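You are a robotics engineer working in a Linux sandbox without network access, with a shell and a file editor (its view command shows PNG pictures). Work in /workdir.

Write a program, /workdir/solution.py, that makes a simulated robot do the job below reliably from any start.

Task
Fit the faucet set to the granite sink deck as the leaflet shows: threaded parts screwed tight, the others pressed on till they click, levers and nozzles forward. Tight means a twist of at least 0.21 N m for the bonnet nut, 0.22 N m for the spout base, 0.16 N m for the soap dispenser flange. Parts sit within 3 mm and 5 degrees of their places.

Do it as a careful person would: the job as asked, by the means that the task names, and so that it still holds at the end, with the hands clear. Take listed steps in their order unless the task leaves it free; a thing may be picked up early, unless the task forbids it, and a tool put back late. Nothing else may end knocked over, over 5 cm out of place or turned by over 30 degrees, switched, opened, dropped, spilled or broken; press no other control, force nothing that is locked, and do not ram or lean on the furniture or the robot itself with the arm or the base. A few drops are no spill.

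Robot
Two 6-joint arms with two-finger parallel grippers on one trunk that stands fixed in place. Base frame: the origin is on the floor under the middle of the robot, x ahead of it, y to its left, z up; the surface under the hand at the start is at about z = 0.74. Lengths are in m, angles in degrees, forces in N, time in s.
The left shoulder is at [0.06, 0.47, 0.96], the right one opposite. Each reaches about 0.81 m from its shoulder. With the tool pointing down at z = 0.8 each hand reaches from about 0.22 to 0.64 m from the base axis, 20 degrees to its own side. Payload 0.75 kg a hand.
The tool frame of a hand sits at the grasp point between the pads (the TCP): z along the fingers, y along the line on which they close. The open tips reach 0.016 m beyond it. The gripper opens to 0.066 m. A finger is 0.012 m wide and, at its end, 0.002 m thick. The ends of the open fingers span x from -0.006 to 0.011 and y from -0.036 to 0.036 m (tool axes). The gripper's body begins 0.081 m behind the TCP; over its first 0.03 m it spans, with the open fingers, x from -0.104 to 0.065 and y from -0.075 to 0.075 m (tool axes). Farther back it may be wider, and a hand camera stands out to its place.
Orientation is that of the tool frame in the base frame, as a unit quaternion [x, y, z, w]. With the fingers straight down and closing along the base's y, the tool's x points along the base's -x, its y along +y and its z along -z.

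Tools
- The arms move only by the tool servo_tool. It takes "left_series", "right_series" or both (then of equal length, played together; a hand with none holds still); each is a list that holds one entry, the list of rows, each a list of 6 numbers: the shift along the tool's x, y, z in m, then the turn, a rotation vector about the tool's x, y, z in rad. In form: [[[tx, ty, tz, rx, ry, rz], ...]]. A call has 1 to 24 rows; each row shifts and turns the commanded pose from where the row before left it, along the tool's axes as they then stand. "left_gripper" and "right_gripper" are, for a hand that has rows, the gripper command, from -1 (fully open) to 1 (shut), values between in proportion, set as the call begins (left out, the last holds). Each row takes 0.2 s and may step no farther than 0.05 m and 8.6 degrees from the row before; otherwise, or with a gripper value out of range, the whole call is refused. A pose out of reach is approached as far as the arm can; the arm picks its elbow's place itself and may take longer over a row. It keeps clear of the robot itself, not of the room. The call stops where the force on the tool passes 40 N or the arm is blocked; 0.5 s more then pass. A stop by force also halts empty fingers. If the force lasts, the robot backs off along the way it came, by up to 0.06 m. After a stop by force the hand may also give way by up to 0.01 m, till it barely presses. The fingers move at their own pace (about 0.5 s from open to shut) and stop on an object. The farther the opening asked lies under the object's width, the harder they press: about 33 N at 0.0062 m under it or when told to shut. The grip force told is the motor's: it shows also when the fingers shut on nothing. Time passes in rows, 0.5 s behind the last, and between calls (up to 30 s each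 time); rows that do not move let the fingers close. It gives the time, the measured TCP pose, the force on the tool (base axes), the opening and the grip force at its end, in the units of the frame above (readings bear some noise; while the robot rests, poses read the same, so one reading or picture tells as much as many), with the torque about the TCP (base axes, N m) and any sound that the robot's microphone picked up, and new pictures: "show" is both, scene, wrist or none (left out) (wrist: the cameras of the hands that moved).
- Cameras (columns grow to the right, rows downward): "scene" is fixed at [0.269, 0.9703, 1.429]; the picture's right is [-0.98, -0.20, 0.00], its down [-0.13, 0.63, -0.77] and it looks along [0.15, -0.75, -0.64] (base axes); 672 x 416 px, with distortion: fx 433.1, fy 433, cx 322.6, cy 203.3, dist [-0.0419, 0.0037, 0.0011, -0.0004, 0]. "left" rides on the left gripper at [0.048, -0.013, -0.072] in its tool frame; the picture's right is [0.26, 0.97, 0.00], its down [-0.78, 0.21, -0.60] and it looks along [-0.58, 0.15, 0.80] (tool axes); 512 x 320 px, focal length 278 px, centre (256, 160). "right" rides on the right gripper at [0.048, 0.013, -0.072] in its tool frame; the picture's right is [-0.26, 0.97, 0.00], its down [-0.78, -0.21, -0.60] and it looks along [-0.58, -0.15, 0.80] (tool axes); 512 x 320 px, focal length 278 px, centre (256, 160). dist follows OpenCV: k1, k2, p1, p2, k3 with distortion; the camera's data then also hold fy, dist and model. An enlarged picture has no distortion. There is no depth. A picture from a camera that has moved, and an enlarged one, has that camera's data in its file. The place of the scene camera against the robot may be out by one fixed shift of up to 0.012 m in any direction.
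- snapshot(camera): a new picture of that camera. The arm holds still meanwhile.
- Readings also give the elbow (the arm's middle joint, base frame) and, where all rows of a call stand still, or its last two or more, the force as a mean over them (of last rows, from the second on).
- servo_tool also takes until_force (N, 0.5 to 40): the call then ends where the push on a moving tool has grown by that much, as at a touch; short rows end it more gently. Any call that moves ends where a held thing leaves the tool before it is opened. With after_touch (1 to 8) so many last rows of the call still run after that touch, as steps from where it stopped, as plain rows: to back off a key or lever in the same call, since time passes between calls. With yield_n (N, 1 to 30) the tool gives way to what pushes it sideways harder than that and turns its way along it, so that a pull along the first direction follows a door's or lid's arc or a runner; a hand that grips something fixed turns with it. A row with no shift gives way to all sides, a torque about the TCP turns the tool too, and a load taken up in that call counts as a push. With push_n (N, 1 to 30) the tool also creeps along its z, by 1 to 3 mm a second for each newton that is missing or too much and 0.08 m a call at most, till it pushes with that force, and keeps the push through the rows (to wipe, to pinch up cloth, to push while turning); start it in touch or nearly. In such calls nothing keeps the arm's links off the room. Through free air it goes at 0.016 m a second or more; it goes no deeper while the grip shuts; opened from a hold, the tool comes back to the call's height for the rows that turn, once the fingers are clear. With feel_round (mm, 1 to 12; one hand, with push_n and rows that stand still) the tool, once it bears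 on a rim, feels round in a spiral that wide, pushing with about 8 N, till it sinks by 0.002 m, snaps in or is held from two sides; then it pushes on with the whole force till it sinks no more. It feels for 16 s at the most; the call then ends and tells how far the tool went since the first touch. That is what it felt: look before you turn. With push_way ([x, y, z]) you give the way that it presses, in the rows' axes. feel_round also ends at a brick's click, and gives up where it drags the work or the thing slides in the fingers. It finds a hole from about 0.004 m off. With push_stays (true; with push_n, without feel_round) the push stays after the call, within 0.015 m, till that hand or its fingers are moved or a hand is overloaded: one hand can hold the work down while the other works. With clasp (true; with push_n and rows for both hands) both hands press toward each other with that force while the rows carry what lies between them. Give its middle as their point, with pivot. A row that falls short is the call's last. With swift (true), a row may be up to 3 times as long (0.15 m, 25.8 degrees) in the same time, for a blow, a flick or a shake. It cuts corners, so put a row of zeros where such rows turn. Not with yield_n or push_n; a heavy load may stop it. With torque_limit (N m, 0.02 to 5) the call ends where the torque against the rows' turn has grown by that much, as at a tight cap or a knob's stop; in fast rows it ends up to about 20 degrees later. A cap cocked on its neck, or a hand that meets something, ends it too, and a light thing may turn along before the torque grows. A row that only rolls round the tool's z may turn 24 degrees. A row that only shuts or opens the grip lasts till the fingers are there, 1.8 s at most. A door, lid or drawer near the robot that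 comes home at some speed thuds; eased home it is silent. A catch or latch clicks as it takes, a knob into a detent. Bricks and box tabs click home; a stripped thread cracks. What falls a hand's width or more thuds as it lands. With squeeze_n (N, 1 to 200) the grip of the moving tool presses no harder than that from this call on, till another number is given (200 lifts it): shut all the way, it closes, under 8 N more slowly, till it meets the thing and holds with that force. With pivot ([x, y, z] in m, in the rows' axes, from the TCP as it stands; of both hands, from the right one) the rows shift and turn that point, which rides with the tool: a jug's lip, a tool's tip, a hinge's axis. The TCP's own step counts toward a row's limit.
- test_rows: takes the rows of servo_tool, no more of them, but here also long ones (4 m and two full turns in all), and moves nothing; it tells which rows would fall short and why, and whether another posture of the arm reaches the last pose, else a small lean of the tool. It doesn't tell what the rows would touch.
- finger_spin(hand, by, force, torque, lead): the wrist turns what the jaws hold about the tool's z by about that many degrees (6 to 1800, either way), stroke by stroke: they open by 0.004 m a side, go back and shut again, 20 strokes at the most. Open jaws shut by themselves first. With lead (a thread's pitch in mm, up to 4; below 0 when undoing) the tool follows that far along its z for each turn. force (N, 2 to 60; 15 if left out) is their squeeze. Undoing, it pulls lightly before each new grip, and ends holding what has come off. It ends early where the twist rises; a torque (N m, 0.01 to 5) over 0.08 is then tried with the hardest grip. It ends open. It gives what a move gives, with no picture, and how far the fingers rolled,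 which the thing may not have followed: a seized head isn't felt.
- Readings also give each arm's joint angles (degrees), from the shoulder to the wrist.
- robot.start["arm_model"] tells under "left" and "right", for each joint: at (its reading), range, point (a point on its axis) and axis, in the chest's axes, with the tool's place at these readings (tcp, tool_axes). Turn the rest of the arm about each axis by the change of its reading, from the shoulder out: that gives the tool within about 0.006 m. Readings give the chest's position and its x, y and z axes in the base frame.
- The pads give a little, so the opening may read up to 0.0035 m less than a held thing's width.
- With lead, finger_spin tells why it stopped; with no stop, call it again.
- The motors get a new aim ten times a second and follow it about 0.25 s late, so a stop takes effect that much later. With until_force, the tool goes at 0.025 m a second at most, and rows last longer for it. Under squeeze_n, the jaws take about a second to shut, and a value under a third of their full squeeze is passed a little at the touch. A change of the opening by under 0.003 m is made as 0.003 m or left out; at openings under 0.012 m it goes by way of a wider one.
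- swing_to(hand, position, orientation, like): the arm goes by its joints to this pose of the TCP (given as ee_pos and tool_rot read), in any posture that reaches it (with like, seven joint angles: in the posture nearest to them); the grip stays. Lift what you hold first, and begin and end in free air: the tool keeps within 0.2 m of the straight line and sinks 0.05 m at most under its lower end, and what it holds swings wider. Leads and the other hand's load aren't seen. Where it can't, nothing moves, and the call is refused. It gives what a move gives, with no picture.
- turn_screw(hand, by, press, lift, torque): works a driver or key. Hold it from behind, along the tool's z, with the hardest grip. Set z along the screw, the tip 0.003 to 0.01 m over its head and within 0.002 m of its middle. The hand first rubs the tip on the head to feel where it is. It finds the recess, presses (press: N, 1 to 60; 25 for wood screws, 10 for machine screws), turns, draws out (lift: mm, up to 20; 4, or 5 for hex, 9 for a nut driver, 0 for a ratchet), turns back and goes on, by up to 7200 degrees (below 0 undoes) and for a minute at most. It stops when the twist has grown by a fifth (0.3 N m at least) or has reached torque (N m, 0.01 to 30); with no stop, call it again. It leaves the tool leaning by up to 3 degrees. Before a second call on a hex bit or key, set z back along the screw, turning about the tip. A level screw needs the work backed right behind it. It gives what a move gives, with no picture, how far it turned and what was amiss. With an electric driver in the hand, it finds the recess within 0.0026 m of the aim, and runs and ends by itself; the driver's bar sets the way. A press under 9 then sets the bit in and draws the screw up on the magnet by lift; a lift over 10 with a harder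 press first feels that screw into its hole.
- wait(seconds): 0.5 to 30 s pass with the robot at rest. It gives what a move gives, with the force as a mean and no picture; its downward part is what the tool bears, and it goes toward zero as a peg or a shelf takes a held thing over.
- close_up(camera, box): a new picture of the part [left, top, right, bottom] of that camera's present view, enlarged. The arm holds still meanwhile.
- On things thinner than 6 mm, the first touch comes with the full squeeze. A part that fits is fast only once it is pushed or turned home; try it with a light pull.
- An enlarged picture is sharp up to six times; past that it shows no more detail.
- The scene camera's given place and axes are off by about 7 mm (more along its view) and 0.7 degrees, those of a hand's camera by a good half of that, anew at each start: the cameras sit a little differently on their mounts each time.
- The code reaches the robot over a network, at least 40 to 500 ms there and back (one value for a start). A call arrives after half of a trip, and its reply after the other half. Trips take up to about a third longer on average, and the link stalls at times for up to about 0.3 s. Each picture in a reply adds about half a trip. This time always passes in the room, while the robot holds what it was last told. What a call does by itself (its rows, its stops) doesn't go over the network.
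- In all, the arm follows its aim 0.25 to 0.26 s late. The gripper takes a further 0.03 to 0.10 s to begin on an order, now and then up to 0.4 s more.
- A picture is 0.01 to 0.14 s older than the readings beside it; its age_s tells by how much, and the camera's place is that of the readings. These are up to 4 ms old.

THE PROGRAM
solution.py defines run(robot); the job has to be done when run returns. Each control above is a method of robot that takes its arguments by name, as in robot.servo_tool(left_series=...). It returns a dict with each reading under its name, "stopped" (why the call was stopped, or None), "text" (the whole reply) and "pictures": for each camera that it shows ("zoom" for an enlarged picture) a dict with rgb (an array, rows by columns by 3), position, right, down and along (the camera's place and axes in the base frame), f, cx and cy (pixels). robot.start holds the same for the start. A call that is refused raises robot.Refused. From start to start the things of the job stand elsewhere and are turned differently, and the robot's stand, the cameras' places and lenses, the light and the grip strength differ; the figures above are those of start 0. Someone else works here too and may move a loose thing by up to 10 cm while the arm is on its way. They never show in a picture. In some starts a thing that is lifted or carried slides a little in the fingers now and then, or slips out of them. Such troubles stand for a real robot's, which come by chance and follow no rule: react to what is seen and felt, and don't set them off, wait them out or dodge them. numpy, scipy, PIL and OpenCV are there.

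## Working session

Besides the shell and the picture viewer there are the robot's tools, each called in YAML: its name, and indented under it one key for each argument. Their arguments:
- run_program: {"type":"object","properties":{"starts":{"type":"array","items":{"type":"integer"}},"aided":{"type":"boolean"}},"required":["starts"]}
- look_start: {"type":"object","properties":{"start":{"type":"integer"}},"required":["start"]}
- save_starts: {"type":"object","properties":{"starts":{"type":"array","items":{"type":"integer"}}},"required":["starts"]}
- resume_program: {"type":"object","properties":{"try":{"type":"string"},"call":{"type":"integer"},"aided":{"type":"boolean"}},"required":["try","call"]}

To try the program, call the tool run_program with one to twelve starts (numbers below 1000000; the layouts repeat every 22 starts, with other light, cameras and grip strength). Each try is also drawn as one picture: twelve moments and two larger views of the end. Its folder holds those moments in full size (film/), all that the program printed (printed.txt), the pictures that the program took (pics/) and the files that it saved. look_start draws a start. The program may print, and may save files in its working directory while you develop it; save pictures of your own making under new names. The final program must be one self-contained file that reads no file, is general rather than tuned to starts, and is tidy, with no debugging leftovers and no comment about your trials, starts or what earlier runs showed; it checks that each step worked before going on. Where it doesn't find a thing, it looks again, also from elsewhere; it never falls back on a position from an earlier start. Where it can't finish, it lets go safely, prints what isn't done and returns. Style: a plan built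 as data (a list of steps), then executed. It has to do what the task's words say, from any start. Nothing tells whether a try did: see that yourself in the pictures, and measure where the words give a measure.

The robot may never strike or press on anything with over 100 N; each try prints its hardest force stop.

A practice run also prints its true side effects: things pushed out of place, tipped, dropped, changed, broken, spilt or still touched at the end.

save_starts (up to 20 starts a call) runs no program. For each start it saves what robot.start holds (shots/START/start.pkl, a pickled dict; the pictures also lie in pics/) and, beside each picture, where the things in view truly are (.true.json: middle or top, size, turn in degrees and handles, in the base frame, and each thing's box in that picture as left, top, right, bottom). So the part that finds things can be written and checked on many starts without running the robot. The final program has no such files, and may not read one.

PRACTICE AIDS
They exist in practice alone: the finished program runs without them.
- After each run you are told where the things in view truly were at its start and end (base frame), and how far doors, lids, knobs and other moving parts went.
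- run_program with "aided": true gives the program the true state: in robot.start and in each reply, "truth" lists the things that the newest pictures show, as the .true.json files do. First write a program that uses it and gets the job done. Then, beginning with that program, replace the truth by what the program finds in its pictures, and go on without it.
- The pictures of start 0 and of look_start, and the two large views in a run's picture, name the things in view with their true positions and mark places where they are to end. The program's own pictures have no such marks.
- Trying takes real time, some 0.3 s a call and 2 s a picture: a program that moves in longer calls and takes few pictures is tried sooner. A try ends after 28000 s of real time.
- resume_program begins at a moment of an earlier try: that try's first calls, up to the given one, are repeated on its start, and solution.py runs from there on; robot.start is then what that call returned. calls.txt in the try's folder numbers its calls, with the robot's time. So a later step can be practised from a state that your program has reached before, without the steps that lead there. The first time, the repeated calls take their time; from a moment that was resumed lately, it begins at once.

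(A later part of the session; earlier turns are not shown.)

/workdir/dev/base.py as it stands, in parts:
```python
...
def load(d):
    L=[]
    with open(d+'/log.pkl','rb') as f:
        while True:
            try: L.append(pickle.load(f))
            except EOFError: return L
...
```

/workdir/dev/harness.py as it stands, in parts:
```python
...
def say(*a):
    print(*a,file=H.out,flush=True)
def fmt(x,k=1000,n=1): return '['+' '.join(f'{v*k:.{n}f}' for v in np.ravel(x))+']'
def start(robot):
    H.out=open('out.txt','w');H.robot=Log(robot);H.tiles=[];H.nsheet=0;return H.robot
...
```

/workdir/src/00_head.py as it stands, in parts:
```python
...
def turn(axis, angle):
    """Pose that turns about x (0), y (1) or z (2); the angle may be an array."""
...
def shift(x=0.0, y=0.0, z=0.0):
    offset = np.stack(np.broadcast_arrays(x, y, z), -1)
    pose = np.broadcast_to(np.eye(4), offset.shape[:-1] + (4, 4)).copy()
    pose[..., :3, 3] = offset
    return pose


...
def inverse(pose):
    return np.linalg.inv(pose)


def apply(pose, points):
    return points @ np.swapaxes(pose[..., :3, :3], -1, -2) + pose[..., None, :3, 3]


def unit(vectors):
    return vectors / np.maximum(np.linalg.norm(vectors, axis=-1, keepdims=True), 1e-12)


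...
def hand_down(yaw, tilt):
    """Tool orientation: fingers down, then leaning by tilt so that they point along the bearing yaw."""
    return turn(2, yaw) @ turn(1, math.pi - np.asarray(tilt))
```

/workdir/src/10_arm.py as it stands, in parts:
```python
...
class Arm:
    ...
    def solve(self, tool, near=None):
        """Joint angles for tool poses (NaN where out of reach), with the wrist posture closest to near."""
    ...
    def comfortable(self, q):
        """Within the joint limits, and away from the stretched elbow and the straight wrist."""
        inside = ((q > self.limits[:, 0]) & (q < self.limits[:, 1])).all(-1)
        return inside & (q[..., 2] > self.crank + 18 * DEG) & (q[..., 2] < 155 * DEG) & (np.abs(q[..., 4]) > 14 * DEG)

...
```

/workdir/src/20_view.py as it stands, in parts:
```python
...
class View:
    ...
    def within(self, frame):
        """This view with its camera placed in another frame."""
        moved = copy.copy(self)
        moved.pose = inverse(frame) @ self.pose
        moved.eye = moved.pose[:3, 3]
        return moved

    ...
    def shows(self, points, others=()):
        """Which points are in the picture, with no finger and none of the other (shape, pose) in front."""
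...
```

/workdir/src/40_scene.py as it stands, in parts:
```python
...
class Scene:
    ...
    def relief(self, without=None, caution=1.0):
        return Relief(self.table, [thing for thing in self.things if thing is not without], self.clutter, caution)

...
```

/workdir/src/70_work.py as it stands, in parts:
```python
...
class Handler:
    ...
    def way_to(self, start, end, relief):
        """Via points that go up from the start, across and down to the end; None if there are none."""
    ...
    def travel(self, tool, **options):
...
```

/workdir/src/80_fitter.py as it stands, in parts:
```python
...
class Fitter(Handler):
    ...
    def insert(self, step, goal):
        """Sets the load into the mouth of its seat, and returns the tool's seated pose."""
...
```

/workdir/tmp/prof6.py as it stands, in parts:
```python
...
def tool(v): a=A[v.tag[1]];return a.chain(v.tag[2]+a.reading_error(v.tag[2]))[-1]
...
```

```bash
cd /workdir && cat src/75_plan.py src/80_fitter.py dev/harness.py dev/lib.py dev/world1.py dev/draw.py dev/o.sh solution.py
```

```text
# ---------------------------------------------------------------- the plan

STATIONS = {"air gap body": -200, "hot valve": -120, "spout stud": -40, "cold valve": 40, "sprayer hole": 120, "soap stud": 200}


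@dataclass(frozen=True)
class Step:
    """A part and its station, and how it is fastened there.

    Three heights over the deck (mm) tell where the part first meets its seat, how far it slides in under a
    light touch, and where it is home. It is screwed to a twist (N m), or pressed with up to a push (N), till it
    clicks if it has a catch. A part that the fingers can't follow all the way is released over its seat (mm).
    """
    part: str
    station: str
    entry: float
    slides: float
    seat: float
    twist: float = 0.0
    push: float = 33.0
    clicks: bool = False
    release: float = 0.0


PLAN = [
    Step("gasket", "spout stud", 25, 12, 0, push=8, release=5),
    Step("blue cartridge", "cold valve", 22, 18.5, 1),
    Step("red cartridge", "hot valve", 22, 18.5, 1),
    Step("spout base", "spout stud", 25, 8, 3, twist=0.22),
    Step("nut", "cold valve", 25, 21, 13, twist=0.21),
    Step("nut", "hot valve", 25, 21, 13, twist=0.21),
    Step("escutcheon", "cold valve", 29, 0, 0, push=12),
    Step("escutcheon", "hot valve", 29, 0, 0, push=12),
    Step("cold lever", "cold valve", 57, 43, 37, clicks=True),
    Step("hot lever", "hot valve", 57, 43, 37, clicks=True),
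    Step("blue button", "cold valve", 69, 65.5, 62, clicks=True),
    Step("red button", "hot valve", 69, 65.5, 62, clicks=True),
    Step("cap", "air gap body", 34, 28, 22, clicks=True),
    Step("cover", "air gap body", 38, 8, 0, clicks=True),
    Step("flange", "soap stud", 15, 8, 0, twist=0.16),
    Step("holder", "sprayer hole", 0, -8, -14, clicks=True),
    Step("pump", "soap stud", 4, -28, -28, push=10),
    Step("pump head", "soap stud", 50, 45, 39, clicks=True),
    Step("sprayer", "sprayer hole", 26, -4, -4, push=10),
    Step("spout", "spout stud", 43, 19, 13, clicks=True),
]
# ---------------------------------------------------------------- fitting parts to the deck

TWIST_FRICTION = 0.1


class Fitter(Handler):

    def home(self, step):
        return self.scene.first("deck").pose @ shift(0, STATIONS[step.station] * MM, step.seat * MM)

    def on_deck(self):
        return [thing for thing in self.scene.things if not thing.loose and thing.kind not in ("tray", "stand")]

    def assembly(self):
        return Group([(thing.shape, thing.pose) for thing in self.on_deck()])

    def follow_deck(self, views, point, others=()):
        """Corrects the place of the deck and of all on it by views of a point's surroundings; returns the correction."""
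        error, score = locate(self.assembly(), np.eye(4), views, (2, 2, 1.2, 0.15, 0.15, 0.4), shift(*point), others)
        if 0 < score < FOUND:
            raise Lost("the deck is not where it was")
        moved = shift(*apply(error, point[None])[0]) @ turn(2, heading(error)) @ shift(*-point)
        for thing in self.on_deck():
            thing.pose = moved @ thing.pose
        return moved

    def headroom(self, step):
        """Height over its seat from which a part is clear of all that stands at its station."""
        home = self.home(step)
        return max(apply(thing.pose, thing.shape.surface)[:, 2].max() for thing in self.scene.things
                   if not thing.loose and np.linalg.norm((thing.pose - home)[:2, 3]) < 0.01) - home[2, 3]

    def line_up(self, step, goal):
        """Brings the load near its seat, and returns the goal as seen from there."""
        arm, mouth = self.arm, shift(z=self.headroom(step)) @ goal
        rim = apply(mouth, lathe((14, -8), (14, 0), (7, 0), sides=12)[0].reshape(-1, 3))
        self.travel(self.lookout(mouth @ inverse(self.hold), rim, rises=(20, 35, 50, 65), margin=1), show="wrist")
        view = arm.view()
        self.measure_hold()
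        return self.follow_deck([view, view.enlarged(rim)], mouth[:3, 3], [(self.load.shape, view.tool @ self.hold)]) @ goal

    def enter(self, step, seat):
        """Feels for the mouth of the seat with light touches, and returns the tool's seated pose as felt, or None."""
        arm, top, entry = self.arm, self.headroom(step), (step.entry - step.seat) * MM
        inside = ((step.entry + step.slides) / 2 - step.seat) * MM
        stops = np.r_[top + 0.018, np.linspace(top + 0.01, entry + 0.004, 2 + int((top - entry) / 0.008))]
        spots = np.stack(np.meshgrid(*[np.linspace(-5, 5, 21) * MM] * 2), -1)
        chance, spot = np.exp(-0.5 * (spots ** 2).sum(-1) / (1.3 * MM) ** 2), np.zeros(2)
        for _ in range(5):
            aim = shift(*spot) @ seat
            for height in stops:
                arm.glide(shift(z=height) @ aim, step=0.006)
                if (arm.pose - arm.target)[2, 3] > 6 * MM:
                    break
                arm.learn_trim((0.7, 0.7, 0.5))
            tried = (arm.pose - seat)[:2, 3]
            if self.press(aim, 8, inside - 1.2 * MM) < inside:
                return shift(*(arm.pose - seat)[:2, 3]) @ seat
            chance *= 1 - 0.85 * np.exp(-(((spots - tried) ** 2).sum(-1) / (1.3 * MM) ** 2) ** 2)
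            spot = spots.reshape(-1, 2)[ndimage.gaussian_filter(chance, 2).argmax()]
            arm.push = 0
            arm.glide(shift(z=top + 0.024) @ aim)
        return None

    def press(self, seat, force, depth=-1):
        """Pushes straight down until the tool is below the depth or sinks no more; returns its height over the seat.

        What the tool stays behind its command is asked of the joints as a force, so that the push does not slant.
        """
        arm = self.arm
        now, trim, clicks = arm.pose[2, 3] - seat[2, 3], arm.trim, arm.clicks
        height = min(arm.target[2, 3] - seat[2, 3] - arm.push * arm.give, now)
        for _ in range(40):
            before, limit = now, now - 0.003 - force * arm.give
            height = max(height - 0.004 - min(arm.push, 4) * arm.give, limit)
            level = max(height, now - 0.003)
            arm.learn_trim((0.55, 0.55, 0))
            arm.push = (level - height) / arm.give + 0.1
            arm.glide(shift(z=level) @ seat, step=0.003)
            now = arm.pose[2, 3] - seat[2, 3]
            if arm.cut_short or arm.clicks > clicks or now < depth or height == limit and before - now < 0.4 * MM:
                break
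        arm.trim = trim
        self.feel_load()
        return now

    def ease(self):
        """Takes the push off."""
        arm = self.arm
        arm.push = 0
        arm.glide(shift(z=(arm.pose - arm.target)[2, 3] - MM) @ arm.target)

    def stroke(self, pose):
        """The least and the greatest angle by which the hand can go round a part at this pose."""
        arm, hand, relief = self.arm, self.scene.hand, self.scene.relief(self.load)
        angles = np.arange(-130, 131, 5) * DEG
        tools = pose @ turn(2, angles) @ inverse(self.hold)
        q = arm.solve(tools, arm.goal)
        free = arm.comfortable(q) & np.isfinite(relief.crowding(apply(tools, hand.points(self.grip.gap)), hand.margins))
        smooth = np.abs(np.diff(q, axis=0)).max(1) < 16 * DEG
        low = high = len(angles) // 2
        while high - low < 24:
            ways = [(abs(q[new, 5]), new) for new, link in ((low - 1, low - 1), (high + 1, high))
                    if 0 <= new < len(angles) and free[new] and smooth[link]]
            if not ways:
                break
            low, high = min(low, min(ways)[1]), max(high, min(ways)[1])
        return angles[low], angles[high]

    def screw(self, step, seat):
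        """Turns the load home stroke by stroke, then tightens it in small steps; returns the twist reached."""
        arm = self.arm
        self.press(seat, 3)
        self.ease()
        pose = shift(z=2 * MM) @ seat @ self.hold
        low, high = self.stroke(pose)
        period = 2 * math.pi / self.grip.sides if self.grip.sides else 5 * DEG

        def go_round(start, end, height=0.0, pace=7.5 * DEG, **options):
            angles = np.linspace(start, end, int(abs(end - start) / pace) + 2)[1:]
            arm.play(arm.through(shift(z=height) @ pose @ turn(2, angles) @ inverse(self.hold)), **options)

        def regrip(start, end):
            arm.fingers(self.grip.gap)
            if not arm.aim_known:
                arm.swing(arm.solve(pose @ turn(2, start) @ inverse(self.hold), arm.goal))
            go_round(start, end)
            arm.learn_trim((0.5, 0.5, 0.5))
            arm.fingers(0)
            return end

        angle, turned, twists = 0.0, 0.0, None
        while turned < 5.5 * 2 * math.pi:
            if angle < low + DEG or not arm.aim_known:
                angle = regrip(angle, angle + (high - angle + DEG) // period * period)
            elif twists is None:
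                go_round(angle, low, -1.5 * MM, 6 * DEG, rest=0, torque_limit=0.15)
                reached = heading(inverse(pose) @ arm.pose @ self.hold) if arm.cut_short else low
                angle, turned, twists = reached, turned + max(angle - reached, 5 * DEG), [] if arm.cut_short else None
            else:
                go_round(angle, angle - 3 * DEG, -MM, rest=1)
                angle, twists = angle - 3 * DEG, twists + [arm.torque[2] - TWIST_FRICTION]
                if twists[-1] > 1.7 * step.twist or len(twists) > 12 and max(twists) > 1.15 * step.twist:
                    return max(twists)
                if len(twists) > 12:
                    twists = None
        raise Failed("the thread does not take")

    def insert(self, step, goal):
        """Sets the load into the mouth of its seat, and returns the tool's seated pose."""
        for _ in range(3):
            goal = self.line_up(step, goal)
            seat = self.enter(step, goal @ inverse(self.hold))
            if seat is not None:
                return seat
        raise Failed(f"the {step.part} does not go in")

    def straighten(self, step, thing):
        """Turns a part in its seat towards the front."""
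        move = self.router.next_turn(thing, self.home(step))
        if self.grab(thing, move):
            arm, start, angle = self.arm, self.arm.target, heading(inverse(thing.pose) @ move.pose)
            angles = np.linspace(0, angle, int(abs(angle) / (4 * DEG)) + 3)[1:]
            arm.play(arm.through(thing.pose @ turn(2, angles) @ inverse(thing.pose) @ start))
            self.let_go()

    def check(self, step, thing):
        """Looks at a part on its station, and returns its height over its seat and its turn from forward."""
        view = self.look_at(thing, self.arm.target)
        self.follow_deck([view], thing.pose[:3, 3], [(thing.shape, thing.pose)])
        home = self.home(step)
        expected = home @ turn(2, heading(inverse(home) @ thing.pose))
        views, others = [view, view.enlarged(apply(expected, corners(thing.shape)))], self.scene.around(thing.middle, thing)
        thing.pose, score = locate(thing.shape, expected, views, (0.4, 0.4, 3, 0.7, 0.7, 4), expected, others)
        if score < FOUND:
            raise Lost(f"the {step.part} is not on its station")
        return (thing.pose - home)[2, 3], heading(inverse(home) @ thing.pose) if family(step.part) in KEYED else 0.0
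"""dev wrappers: log of calls, overlays of fits, state snapshots"""
import lib
from lib import *
from draw import overlay,sheet
import os
class H:
    out=None;tiles=[];robot=None;t0=time.time();nsheet=0
def say(*a):
    print(*a,file=H.out,flush=True)
def fmt(x,k=1000,n=1): return '['+' '.join(f'{v*k:.{n}f}' for v in np.ravel(x))+']'
def start(robot):
    H.out=open('out.txt','w');H.robot=Log(robot);H.tiles=[];H.nsheet=0;return H.robot
def flush():
    if H.tiles:
        x=y=h=0;W=1500;S=np.zeros((4000,W,3),np.uint8)
        for im in H.tiles:
            if x+im.shape[1]>W: x=0;y+=h+3;h=0
            S[y:y+im.shape[0],x:x+im.shape[1]]=im[:,:W];x+=im.shape[1]+3;h=max(h,im.shape[0])
        Image.fromarray(S[:y+h]).save(f'sheet{H.nsheet:02d}.jpg',quality=88);H.nsheet+=1;H.tiles=[]
def tile(im,text=None):
    im=np.ascontiguousarray(im).copy()
    if text: cv2.putText(im,text,(3,12),0,.42,(255,255,0),1)
    H.tiles.append(im)
    if sum(t.shape[0]*t.shape[1] for t in H.tiles)>1500*900: flush()
NAMES={}
_locate=lib.locate
def locate_(shape,pose,views,spread,frame=None,others=(),**k):
    p,s=_locate(shape,pose,views,spread,frame,others,**k)
    if H.out and not getattr(H,'quiet',False):
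        n=NAMES.get(id(shape),'deck+');c=shape.middle if frame is None or n!='deck+' else frame[:3,3];m=apply(p,c[None])[0]-apply(pose,c[None])[0]
        say(f'   fit {n} {spread[0]} score {s:.2f} moved {fmt(m)} turned {fmt(Rotation.from_matrix(p[:3,:3]@pose[:3,:3].T).as_rotvec(),1/DEG)} -> {fmt(p[:3,3])}')
        if spread[0]==3.5 and spread[1]<1 and s<getattr(H,'last',0)+.06: return p,s
        H.last=s
        try: tile(overlay(shape,p,views[-1],size=240,others=others,text=f'{H.base+H.robot.n} {n} {s:.2f}'))
        except Exception as e: say('overlay',e)
    return p,s
lib.locate=locate_;locate=locate_
_call=Arm.call
def call_(self,rows,**o):
    goal=self.target;r=_call(self,rows,**o);e=to_step(inverse(goal)@self.pose)
    extra=[l for l in r['text'].split('\n') if not l.startswith(('left_','right_','time_s','chest','left joints allow','right joints allow','stops so far'))]
    say(f'{H.base+H.robot.n} t{r["time_s"]:.0f} {self.name[0]} n{len(rows)} {({k:(np.round(v,2).tolist() if k in("push_way","pivot") else v) for k,v in o.items() if k!="show"} or "")} at {fmt(self.pose[:3,3])} err {fmt(self.pose[:3,3]-goal[:3,3])} {fmt(goal[:3,:3]@e[3:],1/DEG)} F{fmt(self.force,1,0)} T{fmt(self.torque,1,2)} gap {self.gap*1e3:.1f}'+(f' push {self.push:.0f}' if self.push else ''),' | '.join(x for x in extra if x.strip())[:300])
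    return r
Arm.call=call_
def names(w):
    for k,s in w.scene.shapes.items(): NAMES[id(s)]=k
def scene_zoom(P,size=.08,text=''):
    c=H.robot.start['pictures']['scene'];d=np.array(P)-c['position'];z=d@c['along'];u=c['cx']+c['f']*(d@c['right'])/z;v=c['cy']+c['f']*(d@c['down'])/z;h=max(size*c['f']/z/2,30)
    r=H.robot.close_up(camera='scene',box=[int(u-1.6*h),int(v-h),int(u+1.6*h),int(v+h)]);im=r['pictures']['zoom']['rgb']
    tile(cv2.resize(im,None,fx=240/im.shape[0],fy=240/im.shape[0],interpolation=cv2.INTER_AREA),f'{H.robot.n} {text}')
def wide(v,text=''):
    tile(cv2.resize(v.rgb[::-1,::-1],(384,240),interpolation=cv2.INTER_AREA),f'{H.robot.n} {text}')
def worker1(robot,cls):
    from world1 import world1
    w=cls(robot);w.scene=world1();w.router=Router(w.scene,w.arms);names(w)
    for a,e in zip(w.arms,pickle.load(open('/workdir/tmp/cal10.pkl','rb'))[0]): a.errors=e;a.goal=a.q
    yy,ss=np.meshgrid(np.arange(-.12,.33,.01),np.arange(0,.3,.01));w.scene.clutter=np.c_[.73+.5*ss.ravel(),yy.ravel(),.74+.87*ss.ravel()]
    for a in w.arms: a.swing(a.solve(shift(.22,.55*a.side,1.12)@hand_down(0,0)))
    return w
def resumed(robot,number):
    """fills in what robot.start lacks after a resume"""
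    first=pickle.load(open(f'/workdir/shots/{number}/start.pkl','rb'))
    H.first=first;robot.start={**first,**robot.start,'pictures':first['pictures']}
def snap(w,tag):
    th=w.scene.things
    S=dict(call=H.base+H.robot.n,things=[(t.kind,t.pose,t.loose) for t in th],arm=w.arm and w.arm.name,load=w.load and th.index(w.load),hold=w.hold,grip=w.grip and w.grip.__dict__,
           scene={k:v for k,v in w.scene.__dict__.items() if k not in('shapes','hand','things')},arms=[{k:getattr(a,k) for k in('errors','goal','way','trim','push','aim','aim_known','grip')} for a in w.arms])
    pickle.dump(S,open(f'snap_{tag}.pkl','wb'));say('SNAP',tag,S['call'])
H.base=0
def restore(robot,cls,fn):
    S=pickle.load(open('/workdir/runs/'+fn,'rb'));w=cls(robot);names(w);w.scene.__dict__.update(S['scene']);H.base=S['call']
    for k,p,l in S['things']: w.scene.add(k,p,l)
    for a,d in zip(w.arms,S['arms']):
        a.__dict__.update(d);a.sample=Arm(Fake(H.first),a.name).sample;a.sample.arm=a
        if a.name==S['arm']: w.arm=a
    if S['load'] is not None: w.load=w.scene.things[S['load']];w.hold=S['hold'];w.grip=Grip(**{k:v for k,v in S['grip'].items() if k!='place'})
    return w
def side_look(w,P,size=.04,dist=.16,tilts=(62,55,48),text='',yaws=(0,-15,15,-30,30,-45,45,-60,60),px=400):
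    a=w.arm;P=np.array(P);rel=w.scene.relief(w.load)
    for tilt in tilts:
      for yaw in yaws:
        for dd in(dist,dist*1.3,dist*1.7):
          R=hand_down(yaw*DEG,tilt*DEG);d=R[:3,:3]@unit(np.array([-.25,.1*a.side,.95]))
          T=shift(*(P-d*dd-R[:3,:3]@[.048,-.013*a.side,-.072]))@R;q=a.solve(T)
          if a.comfortable(q) and w.clear(q[None],rel):
            try: w.travel(T,show='wrist')
            except Failed: continue
            v=a.view().enlarged(P+size/2*np.vstack([np.eye(3),-np.eye(3)]));H.robot.note('tag',('side',text,P))
            tile(cv2.resize(v.rgb[::-1,::-1],None,fx=px/v.rgb.shape[0],fy=px/v.rgb.shape[0]),f'{H.robot.n} {text}');return v
    say('no side look',text)

def truth(w,name):
    return [(t['centre'],t['foot_top_z'],t['yaw'],t['tilt']) for t in w.arm.reply.get('truth',[]) if name in t['name']]
def bring(w,step,th=None):
    th=th or min((t for t in w.scene.things if t.kind==step.part and t.loose),key=lambda t:np.linalg.norm(t.middle-w.home(step)[:3,3]))
    while True:
        m=w.router.next_move(th,shift(z=step.release*MM)@w.home(step),bool(step.twist));say('MOVE',th.kind,m.arm.name,m.final,round(m.cost,1),m.grip.low,fmt(m.pose[:3,3]),'tilt',fmt((th.pose@m.grasp)[:3,2],1,2),fmt((m.pose@m.grasp)[:3,2],1,2),f'real {time.time()-H.t0:.0f}')
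        if not w.grab(th,m): continue
        w.lift()
        say('hold',fmt(to_step(m.grasp@w.hold)[:3]),fmt(to_step(m.grasp@w.hold)[3:],1/DEG),truth(w,step.part.split()[-1])[-1:])
        if m.final: m.pose=shift(z=-step.release*MM)@m.pose;return th,m
        w.set_down(m.pose)

def do(w,step,force=33):
    say('STEP',step.part,step.station)
    th,m=bring(w,step);seat=w.insert(step,m.pose);say('ENTERED at',fmt((w.arm.pose-seat)[2,3]))
    if step.twist: say('TWIST',w.screw(step,seat))
    else: say('pressed to',w.press(seat,step.push,step.release*MM+.002 if step.release else -.012)*1e3);w.ease()
    say('tool says seat',step.seat+(w.arm.pose-seat)[2,3]*1e3)
    w.let_go();w.arm.set_gap(GRIP_OPEN)
    try:
        for _ in range(4):
            h,y=w.check(step,th);say(f'CHECK seat {step.seat+h*1e3:.1f} yaw {y/DEG:.1f}',truth(w,step.part.split()[-1]))
            if abs(y)<2.5*DEG: break
            w.straighten(step,th);w.arm.set_gap(GRIP_OPEN)
    except Failed as e: say('CHECK failed',e)
    say('TRUTH',truth(w,step.part.split()[-1]));th.pose=w.home(step)@turn(2,0 if family(step.part) in KEYED else heading(inverse(w.home(step))@th.pose));th.loose=False
    snap(w,str(PLAN.index(step)))
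"""loads src/*.py into one namespace, plus dev helpers"""
import glob,pickle,sys,time,json
for _f in sorted(glob.glob('/workdir/src/*.py')): exec(compile(open(_f).read(),_f,'exec'))
np.set_printoptions(suppress=True, precision=4, linewidth=200)
from PIL import Image
sys.path.insert(0,'/workdir/dev')
from base import Log,load
class Fake:
    def __init__(s,start): s.start=start
def replay(d):
    """arms and views of a logged run"""
    L=load(d);first=L[0][2]
    if 'arm_model' not in first or 'left' not in first['pictures']:
        f=pickle.load(open('/workdir/shots/%s/start.pkl'%d.rstrip('/').split('start')[-1],'rb'));first={**f,**first,'pictures':f['pictures']}
    rb=Fake(first);arms=[Arm(rb,'left'),Arm(rb,'right')];A={a.name:a for a in arms};V=[];tag=None;cam=None
    for i,(n,k,r) in enumerate(L):
        if n=='note':
            if k=='tag': tag=r
            continue
        if 'left_ee_pos' in r:
            for a in arms: a.note(r)
        for c,p in r['pictures'].items():
            h=k.get('camera') if c=='zoom' else c
            if h in A:
                v=View(A[h],p);v.zoom=c=='zoom';v.tag=tag;v.truth=r.get('truth');v.i=i;V.append(v)
    return arms,V,L
"""hand-made scene of start 1"""
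from lib import *
def world1():
    sc=Scene();sc.table=z=.7362
    names=['escutcheon','escutcheon','spout base','nut','gasket','red button','red cartridge','hot lever','cold lever','air gap body','hot valve','spout stud','sprayer hole','soap stud','pump head','cap','flange','holder','pump','cover','sprayer','spout']
    for n,P in zip(names,pickle.load(open('/workdir/tmp/poses1.pkl','rb'))): sc.add(n,P,family(n) in GRIPS)
    sc.add('cold valve',shift(.62,.0715,.8024));sc.add('deck',shift(.6204,.1115,.8022)@turn(2,178.92*DEG))
    sc.add('tray',shift(.5205,-.2585,z)@turn(2,-.9*DEG));sc.add('stand',shift(.637,.427,z-.001))
    sc.add('blue cartridge',shift(.5527,-.2869,.7645),True);sc.add('blue button',shift(.4968,-.2855,.766),True);sc.add('nut',shift(.3581,.2753,.7355)@turn(2,-63.5*DEG),True)
    return sc
_w=world1
def world1():
    sc=_w();sc.area=np.array([t.middle[:2] for t in sc.things]);sc.table=.7352;return sc

_w2=world1
def world1():
    sc=_w2();sc.table=.7362;D=sc.first('deck');D.pose=shift(-.001,.0003,0)@D.pose
    for k,y in STATIONS.items(): sc.first(k).pose=D.pose@shift(0,y*MM,0)
    return sc
from lib import *
def overlay(shape,pose,v,size=300,others=(),extra=(),text=None,pad=1.15,upright=True):
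    P=apply(pose,shape.points[shape.outline(apply(inverse(pose),v.eye[None])[0])]);p=v.project(P)[0]
    p=np.clip(p,0,v.size);c=(p.min(0)+p.max(0))/2;h=max((p.max(0)-p.min(0)).max()/2*pad,8);s=size/2/h*(-1 if upright else 1)
    M=np.array([[s,0,size/2-c[0]*s],[0,s,size/2-c[1]*s]]);im=cv2.warpAffine(v.rgb,M,(size,size),flags=cv2.INTER_CUBIC)
    for (sh,po),col in zip([(shape,pose)]+list(extra),[(255,0,255),(0,255,255),(255,255,0),(255,128,0)]*9):
        P=apply(po,sh.points[sh.outline(apply(inverse(po),v.eye[None])[0])]);P=P[v.shows(P,others)]
        for x in v.project(P)[0]*s+M[:,2]: cv2.circle(im,tuple(np.rint(x*16).astype(int).tolist()),12,col,-1,cv2.LINE_AA,4)
    if text: cv2.putText(im,text,(3,12),0,.42,(255,255,0),1)
    return im
def sheet(ims,W=1500,fn='tmp/a.png'):
    x=y=h=0;S=np.zeros((6000,W,3),np.uint8)
    for im in ims:
        if x+im.shape[1]>W: x=0;y+=h+3;h=0
        S[y:y+im.shape[0],x:x+im.shape[1]]=im[:,:W];x+=im.shape[1]+3;h=max(h,im.shape[0])
    Image.fromarray(S[:y+h]).save('/workdir/'+fn)
#!/bin/bash
# usage: o.sh run [from] [to] : compact log
f=$(ls -d /workdir/runs/$1*|head -1)/out.txt
awk -v a=${2:-0} -v b=${3:-99999} '{if($2 ~ /^t[0-9]+$/) n=$1} n>=a && n<=b' $f | sed -E 's/ T\[[^]]*\]//; s/(err \[[^]]*\]) \[[^]]*\]/\1/; s/ +at / /; s/ t[0-9]+ / /; s/ +$//' | cut -c1-${W:-170}
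import sys; sys.path.insert(0,'/workdir/dev')
from harness import *
def run(robot):
    resumed(robot,1);robot=start(robot);w=restore(robot,Fitter,'029_start1/snap_18.pkl');sc=w.scene
    try:
        for step in PLAN[19:20]: do(w,step)
    except Failed as e: say('FAILED',e)
    finally: flush()
```

```bash
cd /workdir && cat dev/base.py dev/ed.py tmp/p3.py tmp/cal10.py; ls runs; ls shots/1 shots/1/pics; cat runs/010_start1/solution.py 2>/dev/null | head -80; ls runs/010_start1 | head
```

```text
import numpy as np, pickle, math
from scipy.spatial.transform import Rotation as Rot
np.set_printoptions(suppress=True, precision=4, linewidth=200)
DOWN=Rot.from_quat([0,1,0,0]).as_matrix()
def rz(d): return Rot.from_euler('z',d,degrees=True).as_matrix()
def ry(d): return Rot.from_euler('y',d,degrees=True).as_matrix()
def rx(d): return Rot.from_euler('x',d,degrees=True).as_matrix()
def ori(yaw=0,pitch=0,roll=0): return rz(yaw)@ry(-pitch)@rx(roll)@DOWN
class Log:
    """wraps robot and logs all replies"""
    def __init__(s,robot):
        s.r=robot; s.start=robot.start; s.Refused=robot.Refused; s.f=open('log.pkl','wb'); s.n=0
        pickle.dump(('start',{},robot.start),s.f); s.f.flush()
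    def __getattr__(s,name):
        def call(**k):
            r=getattr(s.r,name)(**k); s.n+=1
            pickle.dump((name,k,r),s.f); s.f.flush()
            return r
        return call
    def note(s,tag,data):
        pickle.dump(('note',tag,data),s.f); s.f.flush()
def load(d):
    L=[]
    with open(d+'/log.pkl','rb') as f:
        while True:
            try: L.append(pickle.load(f))
            except EOFError: return L
class Arm:
    def __init__(s,robot,h):
        s.robot=robot;s.h=h;s.take(robot.start);s.cp=s.p.copy();s.cR=s.R.copy()
    def take(s,r):
        h=s.h; s.last=r
        s.p=np.array(r[h+'_ee_pos']);s.R=Rot.from_quat(r[h+'_tool_rot']).as_matrix();s.q=np.array(r[h+'_joint angles']);s.F=np.array(r[h+'_wrist_force']);s.gap=r[h+'_finger_gap']
        return r
    def swing(s,p,R,**k):
        r=s.take(s.robot.swing_to(hand=s.h,position=[float(x) for x in p],orientation=[float(x) for x in Rot.from_matrix(R).as_quat()],**k)); s.cp=np.array(p,float);s.cR=R.copy(); return r
    def go(s,p,R=None,step=0.04,rest=1,**k):
        p=np.array(p,float); R=s.cR if R is None else R
        w=Rot.from_matrix(s.cR.T@R).as_rotvec()
        n=int(max(1,math.ceil(np.linalg.norm(p-s.cp)/step),math.ceil(np.degrees(np.linalg.norm(w))/8)))
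        rows=[];Rc=s.cR.copy();d=(p-s.cp)/n
        for i in range(n):
            rows.append([*map(float,Rc.T@d),*map(float,w/n)]);Rc=Rc@Rot.from_rotvec(w/n).as_matrix()
        rows+=[[0.]*6]*rest
        for i in range(0,len(rows),24):
            r=s.take(s.robot.servo_tool(**{s.h+'_series':[rows[i:i+24]]},**k))
            if r['stopped']: print('STOP',r['stopped'])
        s.cp=p;s.cR=R.copy(); return r
def sub(f,a,b,n=1):
    s=open('/workdir/'+f).read();assert s.count(a)>=1,(f,a[:60]);assert n is None or s.count(a)==n,(f,a[:60],s.count(a));open('/workdir/'+f,'w').write(s.replace(a,b))
def between(f,a,b,new):
    s=open('/workdir/'+f).read();i=s.index(a);j=s.index(b,i+1) if b else len(s);open('/workdir/'+f,'w').write(s[:i]+new+s[j:])
import sys;sys.path.insert(0,'dev')
from harness import *
class R: pass
r=R();r.start=pickle.load(open('shots/1/start.pkl','rb'));w=Fitter(r);sc=w.scene
order=list(range(20))
if len(sys.argv)>1: order=[*range(16),18,16,17,19]
print(' '*22+' '.join(f'{PLAN[i].part[-6:]:>9}' for i in order[6:]))
for n in range(20):
    D=[t for f in glob.glob(f'shots/{n}/pics/*.true.json') for t in (lambda j:j if isinstance(j,list) else j['things'])(json.load(open(f))) if 'deck' in t['name']][0]
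    P=shift(*D['centre'][:2],.808)@turn(2,(D['yaw']-90)*DEG);sc.things=[];sc.table=.74;sc.add('deck',P)
    for k,y in STATIONS.items(): sc.add(k,P@shift(0,y*MM))
    yy,ss=np.meshgrid(np.arange(-.22,.22,.01),np.arange(0,.3,.01));sc.clutter=np.c_[P[0,3]+.11+.5*ss.ravel(),P[1,3]+yy.ravel(),.74+.87*ss.ravel()]
    row=[]
    for i in order:
        s=PLAN[i];th=sc.add(s.part,w.home(s))
        if i>=6:
            g=w.router.grasps(th);rel=sc.relief(th);C=[g.rate(a,th.pose,rel,any_spin=not g.keyed) for a in w.arms]
            row.append('/'.join(f'{min(c.min(),9.9):.1f}'+(str(np.unravel_index(c.argmin(),c.shape)[0]) if len(g.grips)>2 else ' ') if np.isfinite(c.min()) else ' -  ' for c in C))
    print(f'{n:2d} {D["centre"][0]:.2f} {D["centre"][1]:5.2f} {D["yaw"]:4.0f}    ',' '.join(row),flush=True)
import sys; sys.path.insert(0,'/workdir/dev')
from lib import *
arms,V,L=replay('runs/010_start1')
cal=Calibration(arms);t=time.time()
for v in V:
    if v.tag=='cal' and not v.zoom: cal.add(v)
print(len(cal.views),cal.adjust(),time.time()-t)
for a in arms: print(np.degrees(a.errors[:18]).round(2),a.errors[18:21]*1e3,np.degrees(a.errors[21:]))
P=cal.points;h,e=np.histogram(P[:,2],np.arange(.73,.83,.001));print([(round(x,3),int(n)) for x,n in zip(e,h) if n>8])
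things=[r for n,k,r in L if n=='note' and k=='things'][0]
pickle.dump(([a.errors for a in arms],things),open('tmp/cal10.pkl','wb'))
002_start1
003_start0
004_start0
005_start1
006_start1
006_start2
007_start1
007_start2
007_start3
008_start2
009_start2
010_start1
011_start1
012_start1
013_start1
014_start1
015_start1
016_start1
017_start1
018_start1
019_start1
020_start1
021_start1
022_start1
023_start1
024_start1
025_start1
026_start1
027_start1
028_start1
029_start1
030_start1
shots/1:
pics
start.pkl

shots/1/pics:
000_left.json
000_left.png
000_left.true.json
000_right.json
000_right.png
000_right.true.json
000_scene.json
000_scene.png
000_scene.true.json
import sys; sys.path.insert(0,'/workdir/dev')
from lib import *
def run(robot):
    robot=Log(robot); rng=np.random.default_rng(3); out=open('out.txt','w')
    arms=[Arm(robot,'left'),Arm(robot,'right')]
    things={}
    def learn(r):
        for t in r['truth']: things[(t['name'],round(t['centre'][1],2))]=t
    learn(robot.start)
    T={t['name']:t for t in robot.start['truth']};deck=T['granite sink deck'];spout=np.array(T['gooseneck spout']['centre'])
    def park(a): a.follow([a.solve(shift(.22,.55*a.side,1.12)@hand_down(0,0))])
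    def safe(a,q):
        for x in np.linspace(a.q,q,12):
            p=a.chain(x)[-1][:3,3]
            if p[2]<.89 or p[0]>deck['centre'][0]-(.04 if p[2]>.98 else .12) or (p[2]<1.03 and np.linalg.norm(p[:2]-spout[:2])<.2): return False
        return True
    def goto(a,q):
        if safe(a,q): a.follow([q],rest=4)
        else:
            up=lambda T:shift(0,0,1.06-T[2,3])@T
            m=a.solve(shift(.3,.25*a.side,1.08)@hand_down(-.5*a.side,0.1))
            a.follow([m,q],rest=4)
    def shot(a):
        r=a.note(robot.servo_tool(**{a.name+'_series':[[STILL]]},show='wrist'));learn(r);return View(a,r['pictures'][a.name])
    for a in arms: a.swing(a.solve(shift(.22,.55*a.side,1.12)@hand_down(0,0)))
    cal=Calibration(arms);mount={}
    def view_of(a,P,tilt,dist):
        for k in range(400):
            R=hand_down(rng.uniform(-150,150)*DEG,rng.uniform(*tilt)*DEG)@turn(0,rng.uniform(-12,12)*DEG)
            d=R[:3,:3]@unit(np.array([-.48,.13*a.side,.86]) if k%2 else np.array([-.65,.13*a.side,.75]))
            eye=P-d*rng.uniform(*dist);Tt=shift(*(eye-R[:3,:3]@[.048,-.013*a.side,-.072]))@R;q=a.solve(Tt)
            p=Tt[:3,3]
            if a.comfortable(q) and p[2]>.91 and .15<p[0]<deck['centre'][0]-(.05 if p[2]>1 else .14) and p[1]*a.side>-.15 and q[2]<140*DEG and abs(q[0])<100*DEG and (p[2]>1.04 or np.linalg.norm(p[:2]-spout[:2])>.22): return q
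    robot.note('tag','cal')
    for a in arms:
        for i in range(26):
            P=np.array([deck['centre'][0]-rng.uniform(0,.1),deck['centre'][1]+rng.uniform(-.25,.25),.78])
            q=view_of(a,P,[(-35,-10),(-10,15),(15,45)][i%3],(.25,.45))
            if q is None: continue
            goto(a,q);cal.add(shot(a))
        park(a)
    print(cal.adjust(),[a.errors for a in arms],file=out)
    u=np.array([math.cos(deck['yaw']*DEG),math.sin(deck['yaw']*DEG),0])
    jobs=[(t['name'],np.array(t['centre']),max(t['size'])) for t in things.values() if 'deck' not in t['name']]
    jobs+=[(f'station{k}',np.array(deck['centre'])+u*(-.2+.08*k)+[0,0,.025],.07) for k in range(6)]
    print([j[0] for j in jobs],file=out)
    for a in arms:
        for n,P,size in jobs:
            if (P[1]>0.03)!=(a.side>0): continue
            for tilt,dist in(((25,45),(.25,.5)),((10,35),(.22,.4)),((-25,5),(.22,.35))):
                q=view_of(a,P,tilt,dist)
                if q is None: print('no view',n,file=out);continue
                goto(a,q);robot.note('tag','cal');v=shot(a);c,d=v.project(P);h=max(27,.65*size*v.focal/d)
                robot.note('tag',(n,P));box=[int(c[0]-1.6*h),int(c[1]-h),int(c[0]+1.6*h),int(c[1]+h)]
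                try: robot.close_up(camera=a.name,box=np.clip(box,0,[512,320,512,320]).tolist())
                except robot.Refused as e: print(e,file=out)
        park(a)
    L,R=arms
    for a,b in((L,R),(R,L)):
        b.follow([b.solve(shift(.33,-.2*a.side,1.08)@hand_down(75*DEG*a.side,55*DEG)@turn(2,0))],rest=3)
        for gap,yaw in((.066,0),(.066,-90),(.066,90),(.066,45),(.02,0),(.0,-45))[:6 if a is L else 2]:
            a.set_gap(gap);a.follow([a.solve(shift(.36,.14*a.side,.98)@hand_down(yaw*DEG*a.side,0))],rest=4)
            robot.note('tag',('gripper',a.name,a.read.copy(),a.gap));shot(b)
        a.set_gap(.066);park(a);park(b)
    robot.note('things',things)
calls.txt
film
film.png
log.pkl
out.txt
pics
printed.txt
solution.py
```

View /workdir/tmp/scene0.png

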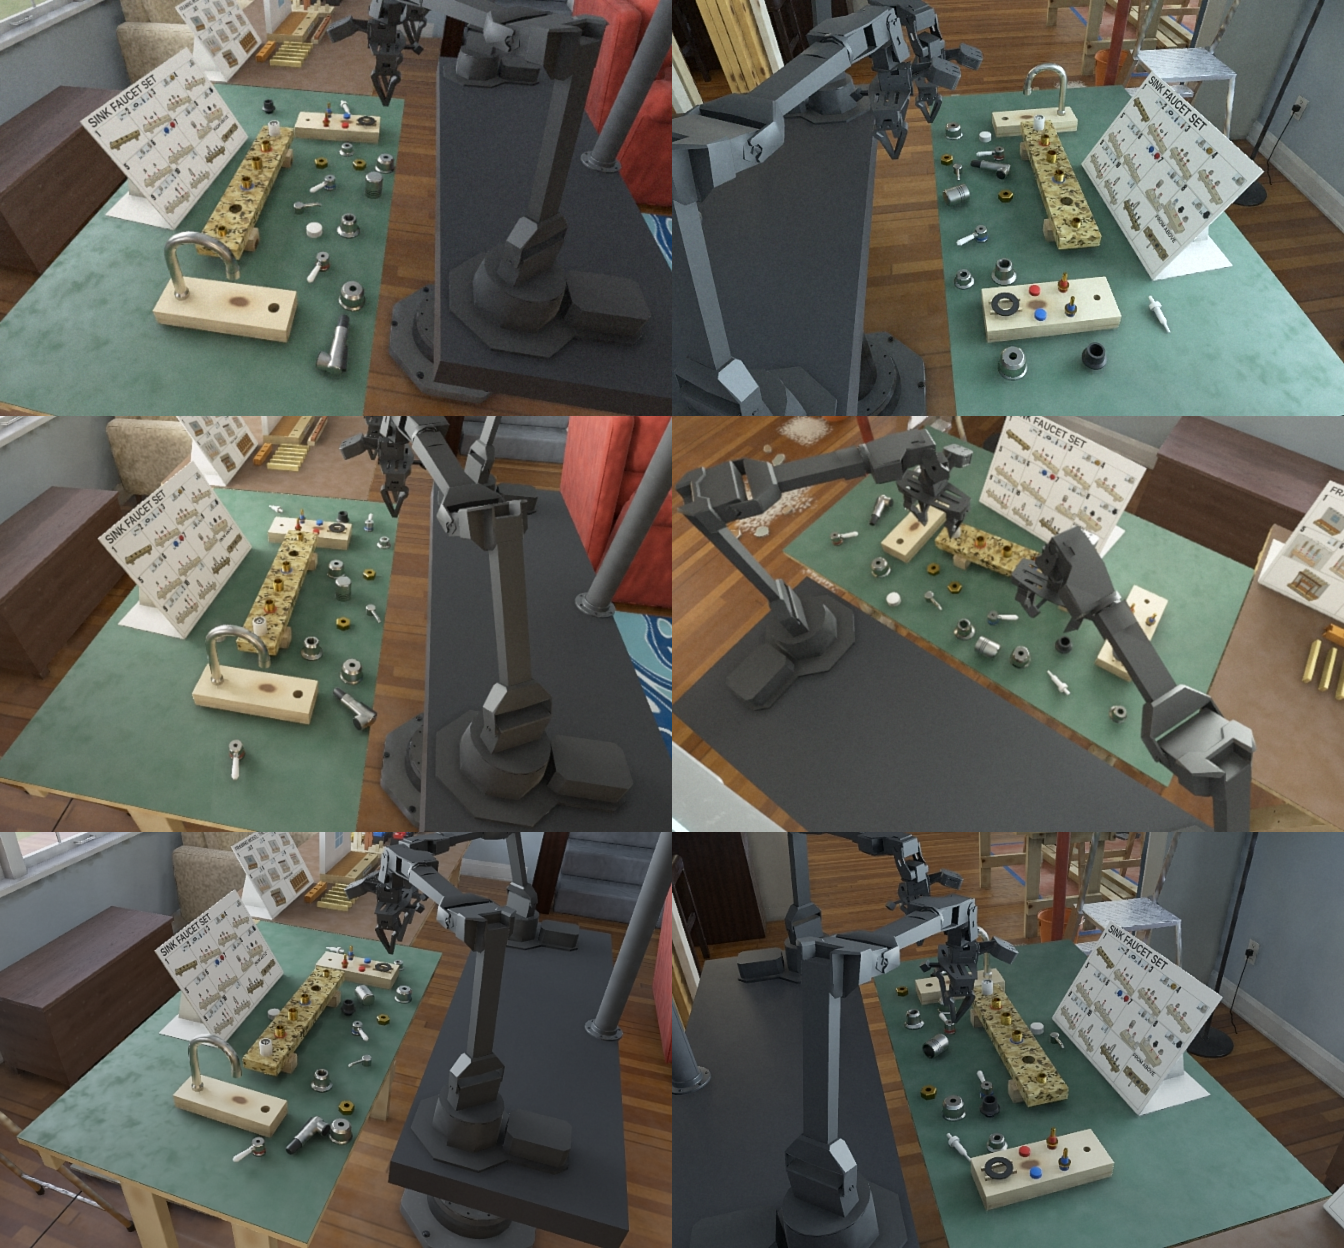

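```bash
cd /workdir && df -h . | tail -1 && du -sh runs && sed -i 's/Step("spout", "spout stud", 43, 19, 13/Step("spout", "spout stud", 43, 19, 14.5/' src/75_plan.py && cat > src/72_survey.py <<'EOF'
# ---------------------------------------------------------------- surveying the table

HEADROOM = 0.215


def viewpoints(arm, hand, rng):
    """Tool poses high over the table from which a hand camera sees its side of it, in postures of all kinds."""
    mount, points, poses = inverse(arm.sample.tool) @ arm.sample.pose, hand.points(GRIP_OPEN), []
    for x, y, tilt in itertools.product((0.36, 0.58), (-0.03, 0.17, 0.37, 0.55), (-25, 5, 30)):
        target = np.array([x, y * arm.side, TABLE])
        tools = hand_down(rng.uniform(-120, 120, 200) * DEG, (tilt + rng.uniform(-14, 14, 200)) * DEG) @ turn(0, rng.uniform(-15, 15, 200) * DEG)
        cameras, body = tools @ mount, apply(tools, points)
        sight = unit(cameras[:, :3, 2] - 0.15 * cameras[:, :3, 1])
        distance = (HEADROOM + 0.025 + cameras[:, 2, 3] - body[..., 2].min(1)) / np.maximum(-sight[:, 2], 0.1)
        places = target - distance[:, None] * sight - cameras[:, :3, 3]
        tools = shift(*places.T) @ tools
        q = arm.solve(tools)
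        fine = (arm.comfortable(q) & (np.abs(q[:, 0]) < 100 * DEG) & (q[:, 2] < 145 * DEG) & (places[:, 1] * arm.side > -0.12) & (distance < 0.62)
                & (body[..., 0].max(1) + places[:, 0] < 0.66) & (body[..., 0].min(1) + places[:, 0] > 0.08))
        poses += list(tools[fine][:1])
    tour, q = [], arm.goal
    while poses:
        tour.append(poses.pop(int(np.abs(arm.solve(np.array(poses)) - q).max(1).argmin())))
        q = arm.solve(tour[-1])
    return tour
EOF
cat > tmp/v1.py <<'EOF'
import sys;sys.path.insert(0,'dev')
from harness import *
class R: pass
r=R();r.start=pickle.load(open('shots/1/start.pkl','rb'));w=Fitter(r);sc=w.scene;sc.table=TABLE+HEADROOM-.02
rng=np.random.default_rng(0);cover=0
G=np.stack(np.meshgrid(np.arange(.22,.8,.05),np.arange(-.6,.8,.07),[.76],indexing='ij'),-1)[:,:,0]
for a in w.arms:
    T=viewpoints(a,sc.hand,rng);print(len(T));w.arm=a;q=a.goal;rel=sc.relief()
    for t in T:
        e=a.solve(t);v=w.way_to(q,e,rel);q=e
        print(fmt(t[:3,3],1,2),fmt(t[:3,2],1,2),fmt(e,1/DEG,0),v and len(v))
        cover=cover+a.sample.within(a.sample.tool@inverse(t)).shows(G.reshape(-1,3)).reshape(G.shape[:2])
print(cover)
EOF
python tmp/v1.py
```

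```text
/dev/vda        252G  2.5G   79G   4% /
1.1G	runs
24
[0.36 0.22 1.00] [0.24 0.22 -0.95] [-49 5 96 19 79 -66] 1
[0.16 0.21 1.00] [0.19 -0.06 -0.98] [-76 -18 121 11 71 -55] 1
[0.46 0.32 1.00] [0.01 0.01 -1.00] [-21 13 85 1 82 -26] 1
[0.52 0.34 1.00] [-0.17 0.32 -0.93] [-22 38 47 15 111 22] 1
[0.51 0.14 1.00] [-0.08 -0.22 -0.97] [-31 46 29 -14 101 31] 1
[0.55 0.54 1.00] [-0.18 0.36 -0.92] [-0 35 53 21 102 61] 1
[0.48 0.58 1.00] [0.01 0.18 -0.98] [10 13 84 10 80 60] 1
[0.46 0.38 1.00] [0.08 -0.28 -0.96] [-6 6 96 -17 72 65] 1
[0.31 0.44 1.00] [-0.15 0.05 -0.99] [-8 -13 116 2 86 49] 1
[0.33 0.40 1.00] [-0.16 0.23 -0.96] [-21 -5 109 9 89 43] 1
[0.31 0.50 1.00] [-0.21 0.37 -0.90] [-9 -10 117 19 90 26] 1
[0.32 0.25 1.00] [0.16 0.17 -0.97] [-48 -2 105 13 78 55] 1
[0.44 0.23 1.00] [-0.23 -0.29 -0.93] [-24 21 74 -21 90 85] 1
[0.44 0.33 1.00] [0.21 -0.44 -0.87] [-8 -1 107 -28 60 91] 1
[0.36 0.24 1.01] [0.10 -0.34 -0.93] [-29 -5 109 -16 62 93] 1
[0.24 0.44 1.00] [0.37 -0.40 -0.84] [26 -46 145 -33 73 80] 1
[0.27 0.55 1.00] [0.02 -0.51 -0.86] [41 -14 122 -23 92 126] 1
[0.34 0.77 1.00] [0.26 -0.34 -0.90] [58 16 84 -24 89 111] 1
[0.29 0.03 1.00] [0.31 0.24 -0.92] [-71 35 52 22 100 44] 1
[0.20 0.46 1.00] [0.25 -0.07 -0.97] [2 -55 142 -4 79 -33] 1
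[0.26 0.09 1.00] [0.09 0.36 -0.93] [-68 26 68 13 104 -118] 1
[0.44 0.28 1.00] [-0.11 0.33 -0.94] [-33 24 70 13 102 -121] 1
[0.55 0.02 1.00] [0.25 -0.56 -0.79] [-38 47 36 -18 64 -130] 1
[0.53 0.15 1.00] [-0.03 -0.31 -0.95] [-29 42 39 -17 92 -76] 1
24
[0.45 -0.18 1.00] [0.16 -0.47 -0.87] [47 37 51 -27 106 98] 1
[0.48 -0.07 1.00] [0.22 0.10 -0.97] [46 38 44 -5 85 101] 1
[0.55 -0.02 1.00] [0.30 0.56 -0.78] [38 42 45 18 57 135] 1
[0.41 -0.02 1.00] [0.01 0.57 -0.82] [44 26 72 28 59 135] 1
[0.30 -0.11 1.00] [0.13 0.23 -0.96] [56 4 97 2 63 117] 1
[0.19 -0.18 1.00] [0.29 -0.17 -0.94] [78 -4 108 -19 82 125] 1
[0.23 -0.31 1.00] [0.20 -0.28 -0.94] [58 -18 123 -19 84 113] 1
[0.40 -0.22 0.99] [-0.15 0.59 -0.79] [20 10 98 40 73 82] 1
[0.28 -0.40 1.00] [-0.16 0.10 -0.98] [11 -18 121 7 85 -8] 1
[0.30 -0.38 1.00] [0.01 -0.36 -0.93] [34 -12 117 -17 86 -37] 1
[0.27 -0.11 1.00] [0.12 0.04 -0.99] [62 9 90 -5 75 -18] 1
[0.42 -0.11 1.00] [0.22 0.09 -0.97] [47 22 72 -6 74 -17] 1
[0.49 -0.20 1.00] [0.28 -0.33 -0.90] [42 30 62 -25 89 -56] 1
[0.50 -0.45 1.00] [0.23 -0.18 -0.96] [9 8 93 -13 68 -83] 1
[0.54 -0.53 1.00] [-0.02 -0.47 -0.88] [4 26 70 -28 88 -75] 1
[0.45 -0.61 1.01] [-0.01 0.26 -0.97] [-26 16 81 13 91 -38] 1
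[0.30 -0.57 1.00] [-0.24 0.11 -0.96] [-22 -7 110 1 92 -33] 1
[0.35 -0.46 1.00] [0.27 0.15 -0.95] [-5 -22 126 12 62 -41] 1
[0.19 -0.33 1.00] [0.21 0.44 -0.87] [31 -51 144 18 62 -54] 1
[0.29 -0.42 1.00] [0.01 0.33 -0.94] [-5 -22 126 20 78 -92] 1
[0.47 -0.41 1.00] [0.07 0.55 -0.83] [-7 10 96 35 77 -100] 1
[0.40 -0.66 1.00] [0.26 0.35 -0.90] [-42 8 95 26 81 -125] 1
[0.25 -0.72 1.00] [0.01 0.26 -0.97] [-59 0 102 8 90 -117] 1
[0.53 -0.60 1.00] [0.01 0.54 -0.84] [-27 35 55 30 103 -117] 1
[[ 5  6  5  5  6  7  8 13 11  8  8  6  7  6  9  5  7  6  5  4]
 [ 8  8 11 10 10 10 13 14 12 12 13  9  7  8 11 11  8  7  6  4]
 [10 10 12 14 14 11 15 16 12 11 15 15 11 10 11 12 10  9  9  7]
 [10 11 14 13 13 15 17 17 14 13 16 16 13 12 16 17 13 11 10  8]
 [11 11 15 17 15 16 20 21 21 18 16 17 16 13 15 17 17 13 10  9]
 [12 13 15 17 18 16 19 21 21 21 23 19 14 17 17 16 20 17 12 11]
 [12 14 16 17 19 17 19 20 21 21 23 22 18 17 14 17 18 15 14 11]
 [14 14 18 17 16 16 17 22 21 20 22 19 18 19 20 19 18 13 11 10]
 [13 12 18 16 16 16 18 23 22 20 20 18 22 19 18 19 17 14 13 11]
 [12 12 18 15 16 17 19 21 22 19 17 18 19 18 18 18 18 15 14 12]
 [10  9 17 15 15 19 19 19 19 17 15 16 15 15 17 14 15 13 12 11]
 [10 11 13 11 14 18 16 16 15 12 11 11 15 15 15 14 14 14 11 11]]
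```

```bash
cd /workdir && cat > solution.py <<'EOF'
import sys; sys.path.insert(0,'/workdir/dev')
from harness import *
def run(robot):
    robot=start(robot);w=Fitter(robot);w.scene.table=TABLE+HEADROOM-.02;rng=np.random.default_rng(int(abs(robot.start['left_ee_pos'][0])*1e5))
    try:
        for a in w.arms:
            w.arm=a;w.travel(shift(.22,.55*a.side,1.12)@hand_down(0,0))
        for a in w.arms[::-1]:
            w.use(a)
            for t in viewpoints(a,w.scene.hand,rng): w.travel(t,show='wrist',rest=3)
        w.use(w.arms[1]);robot.snapshot(camera='scene')
    except Failed as e: say('FAILED',e)
EOF
```

```text
(no output)
```

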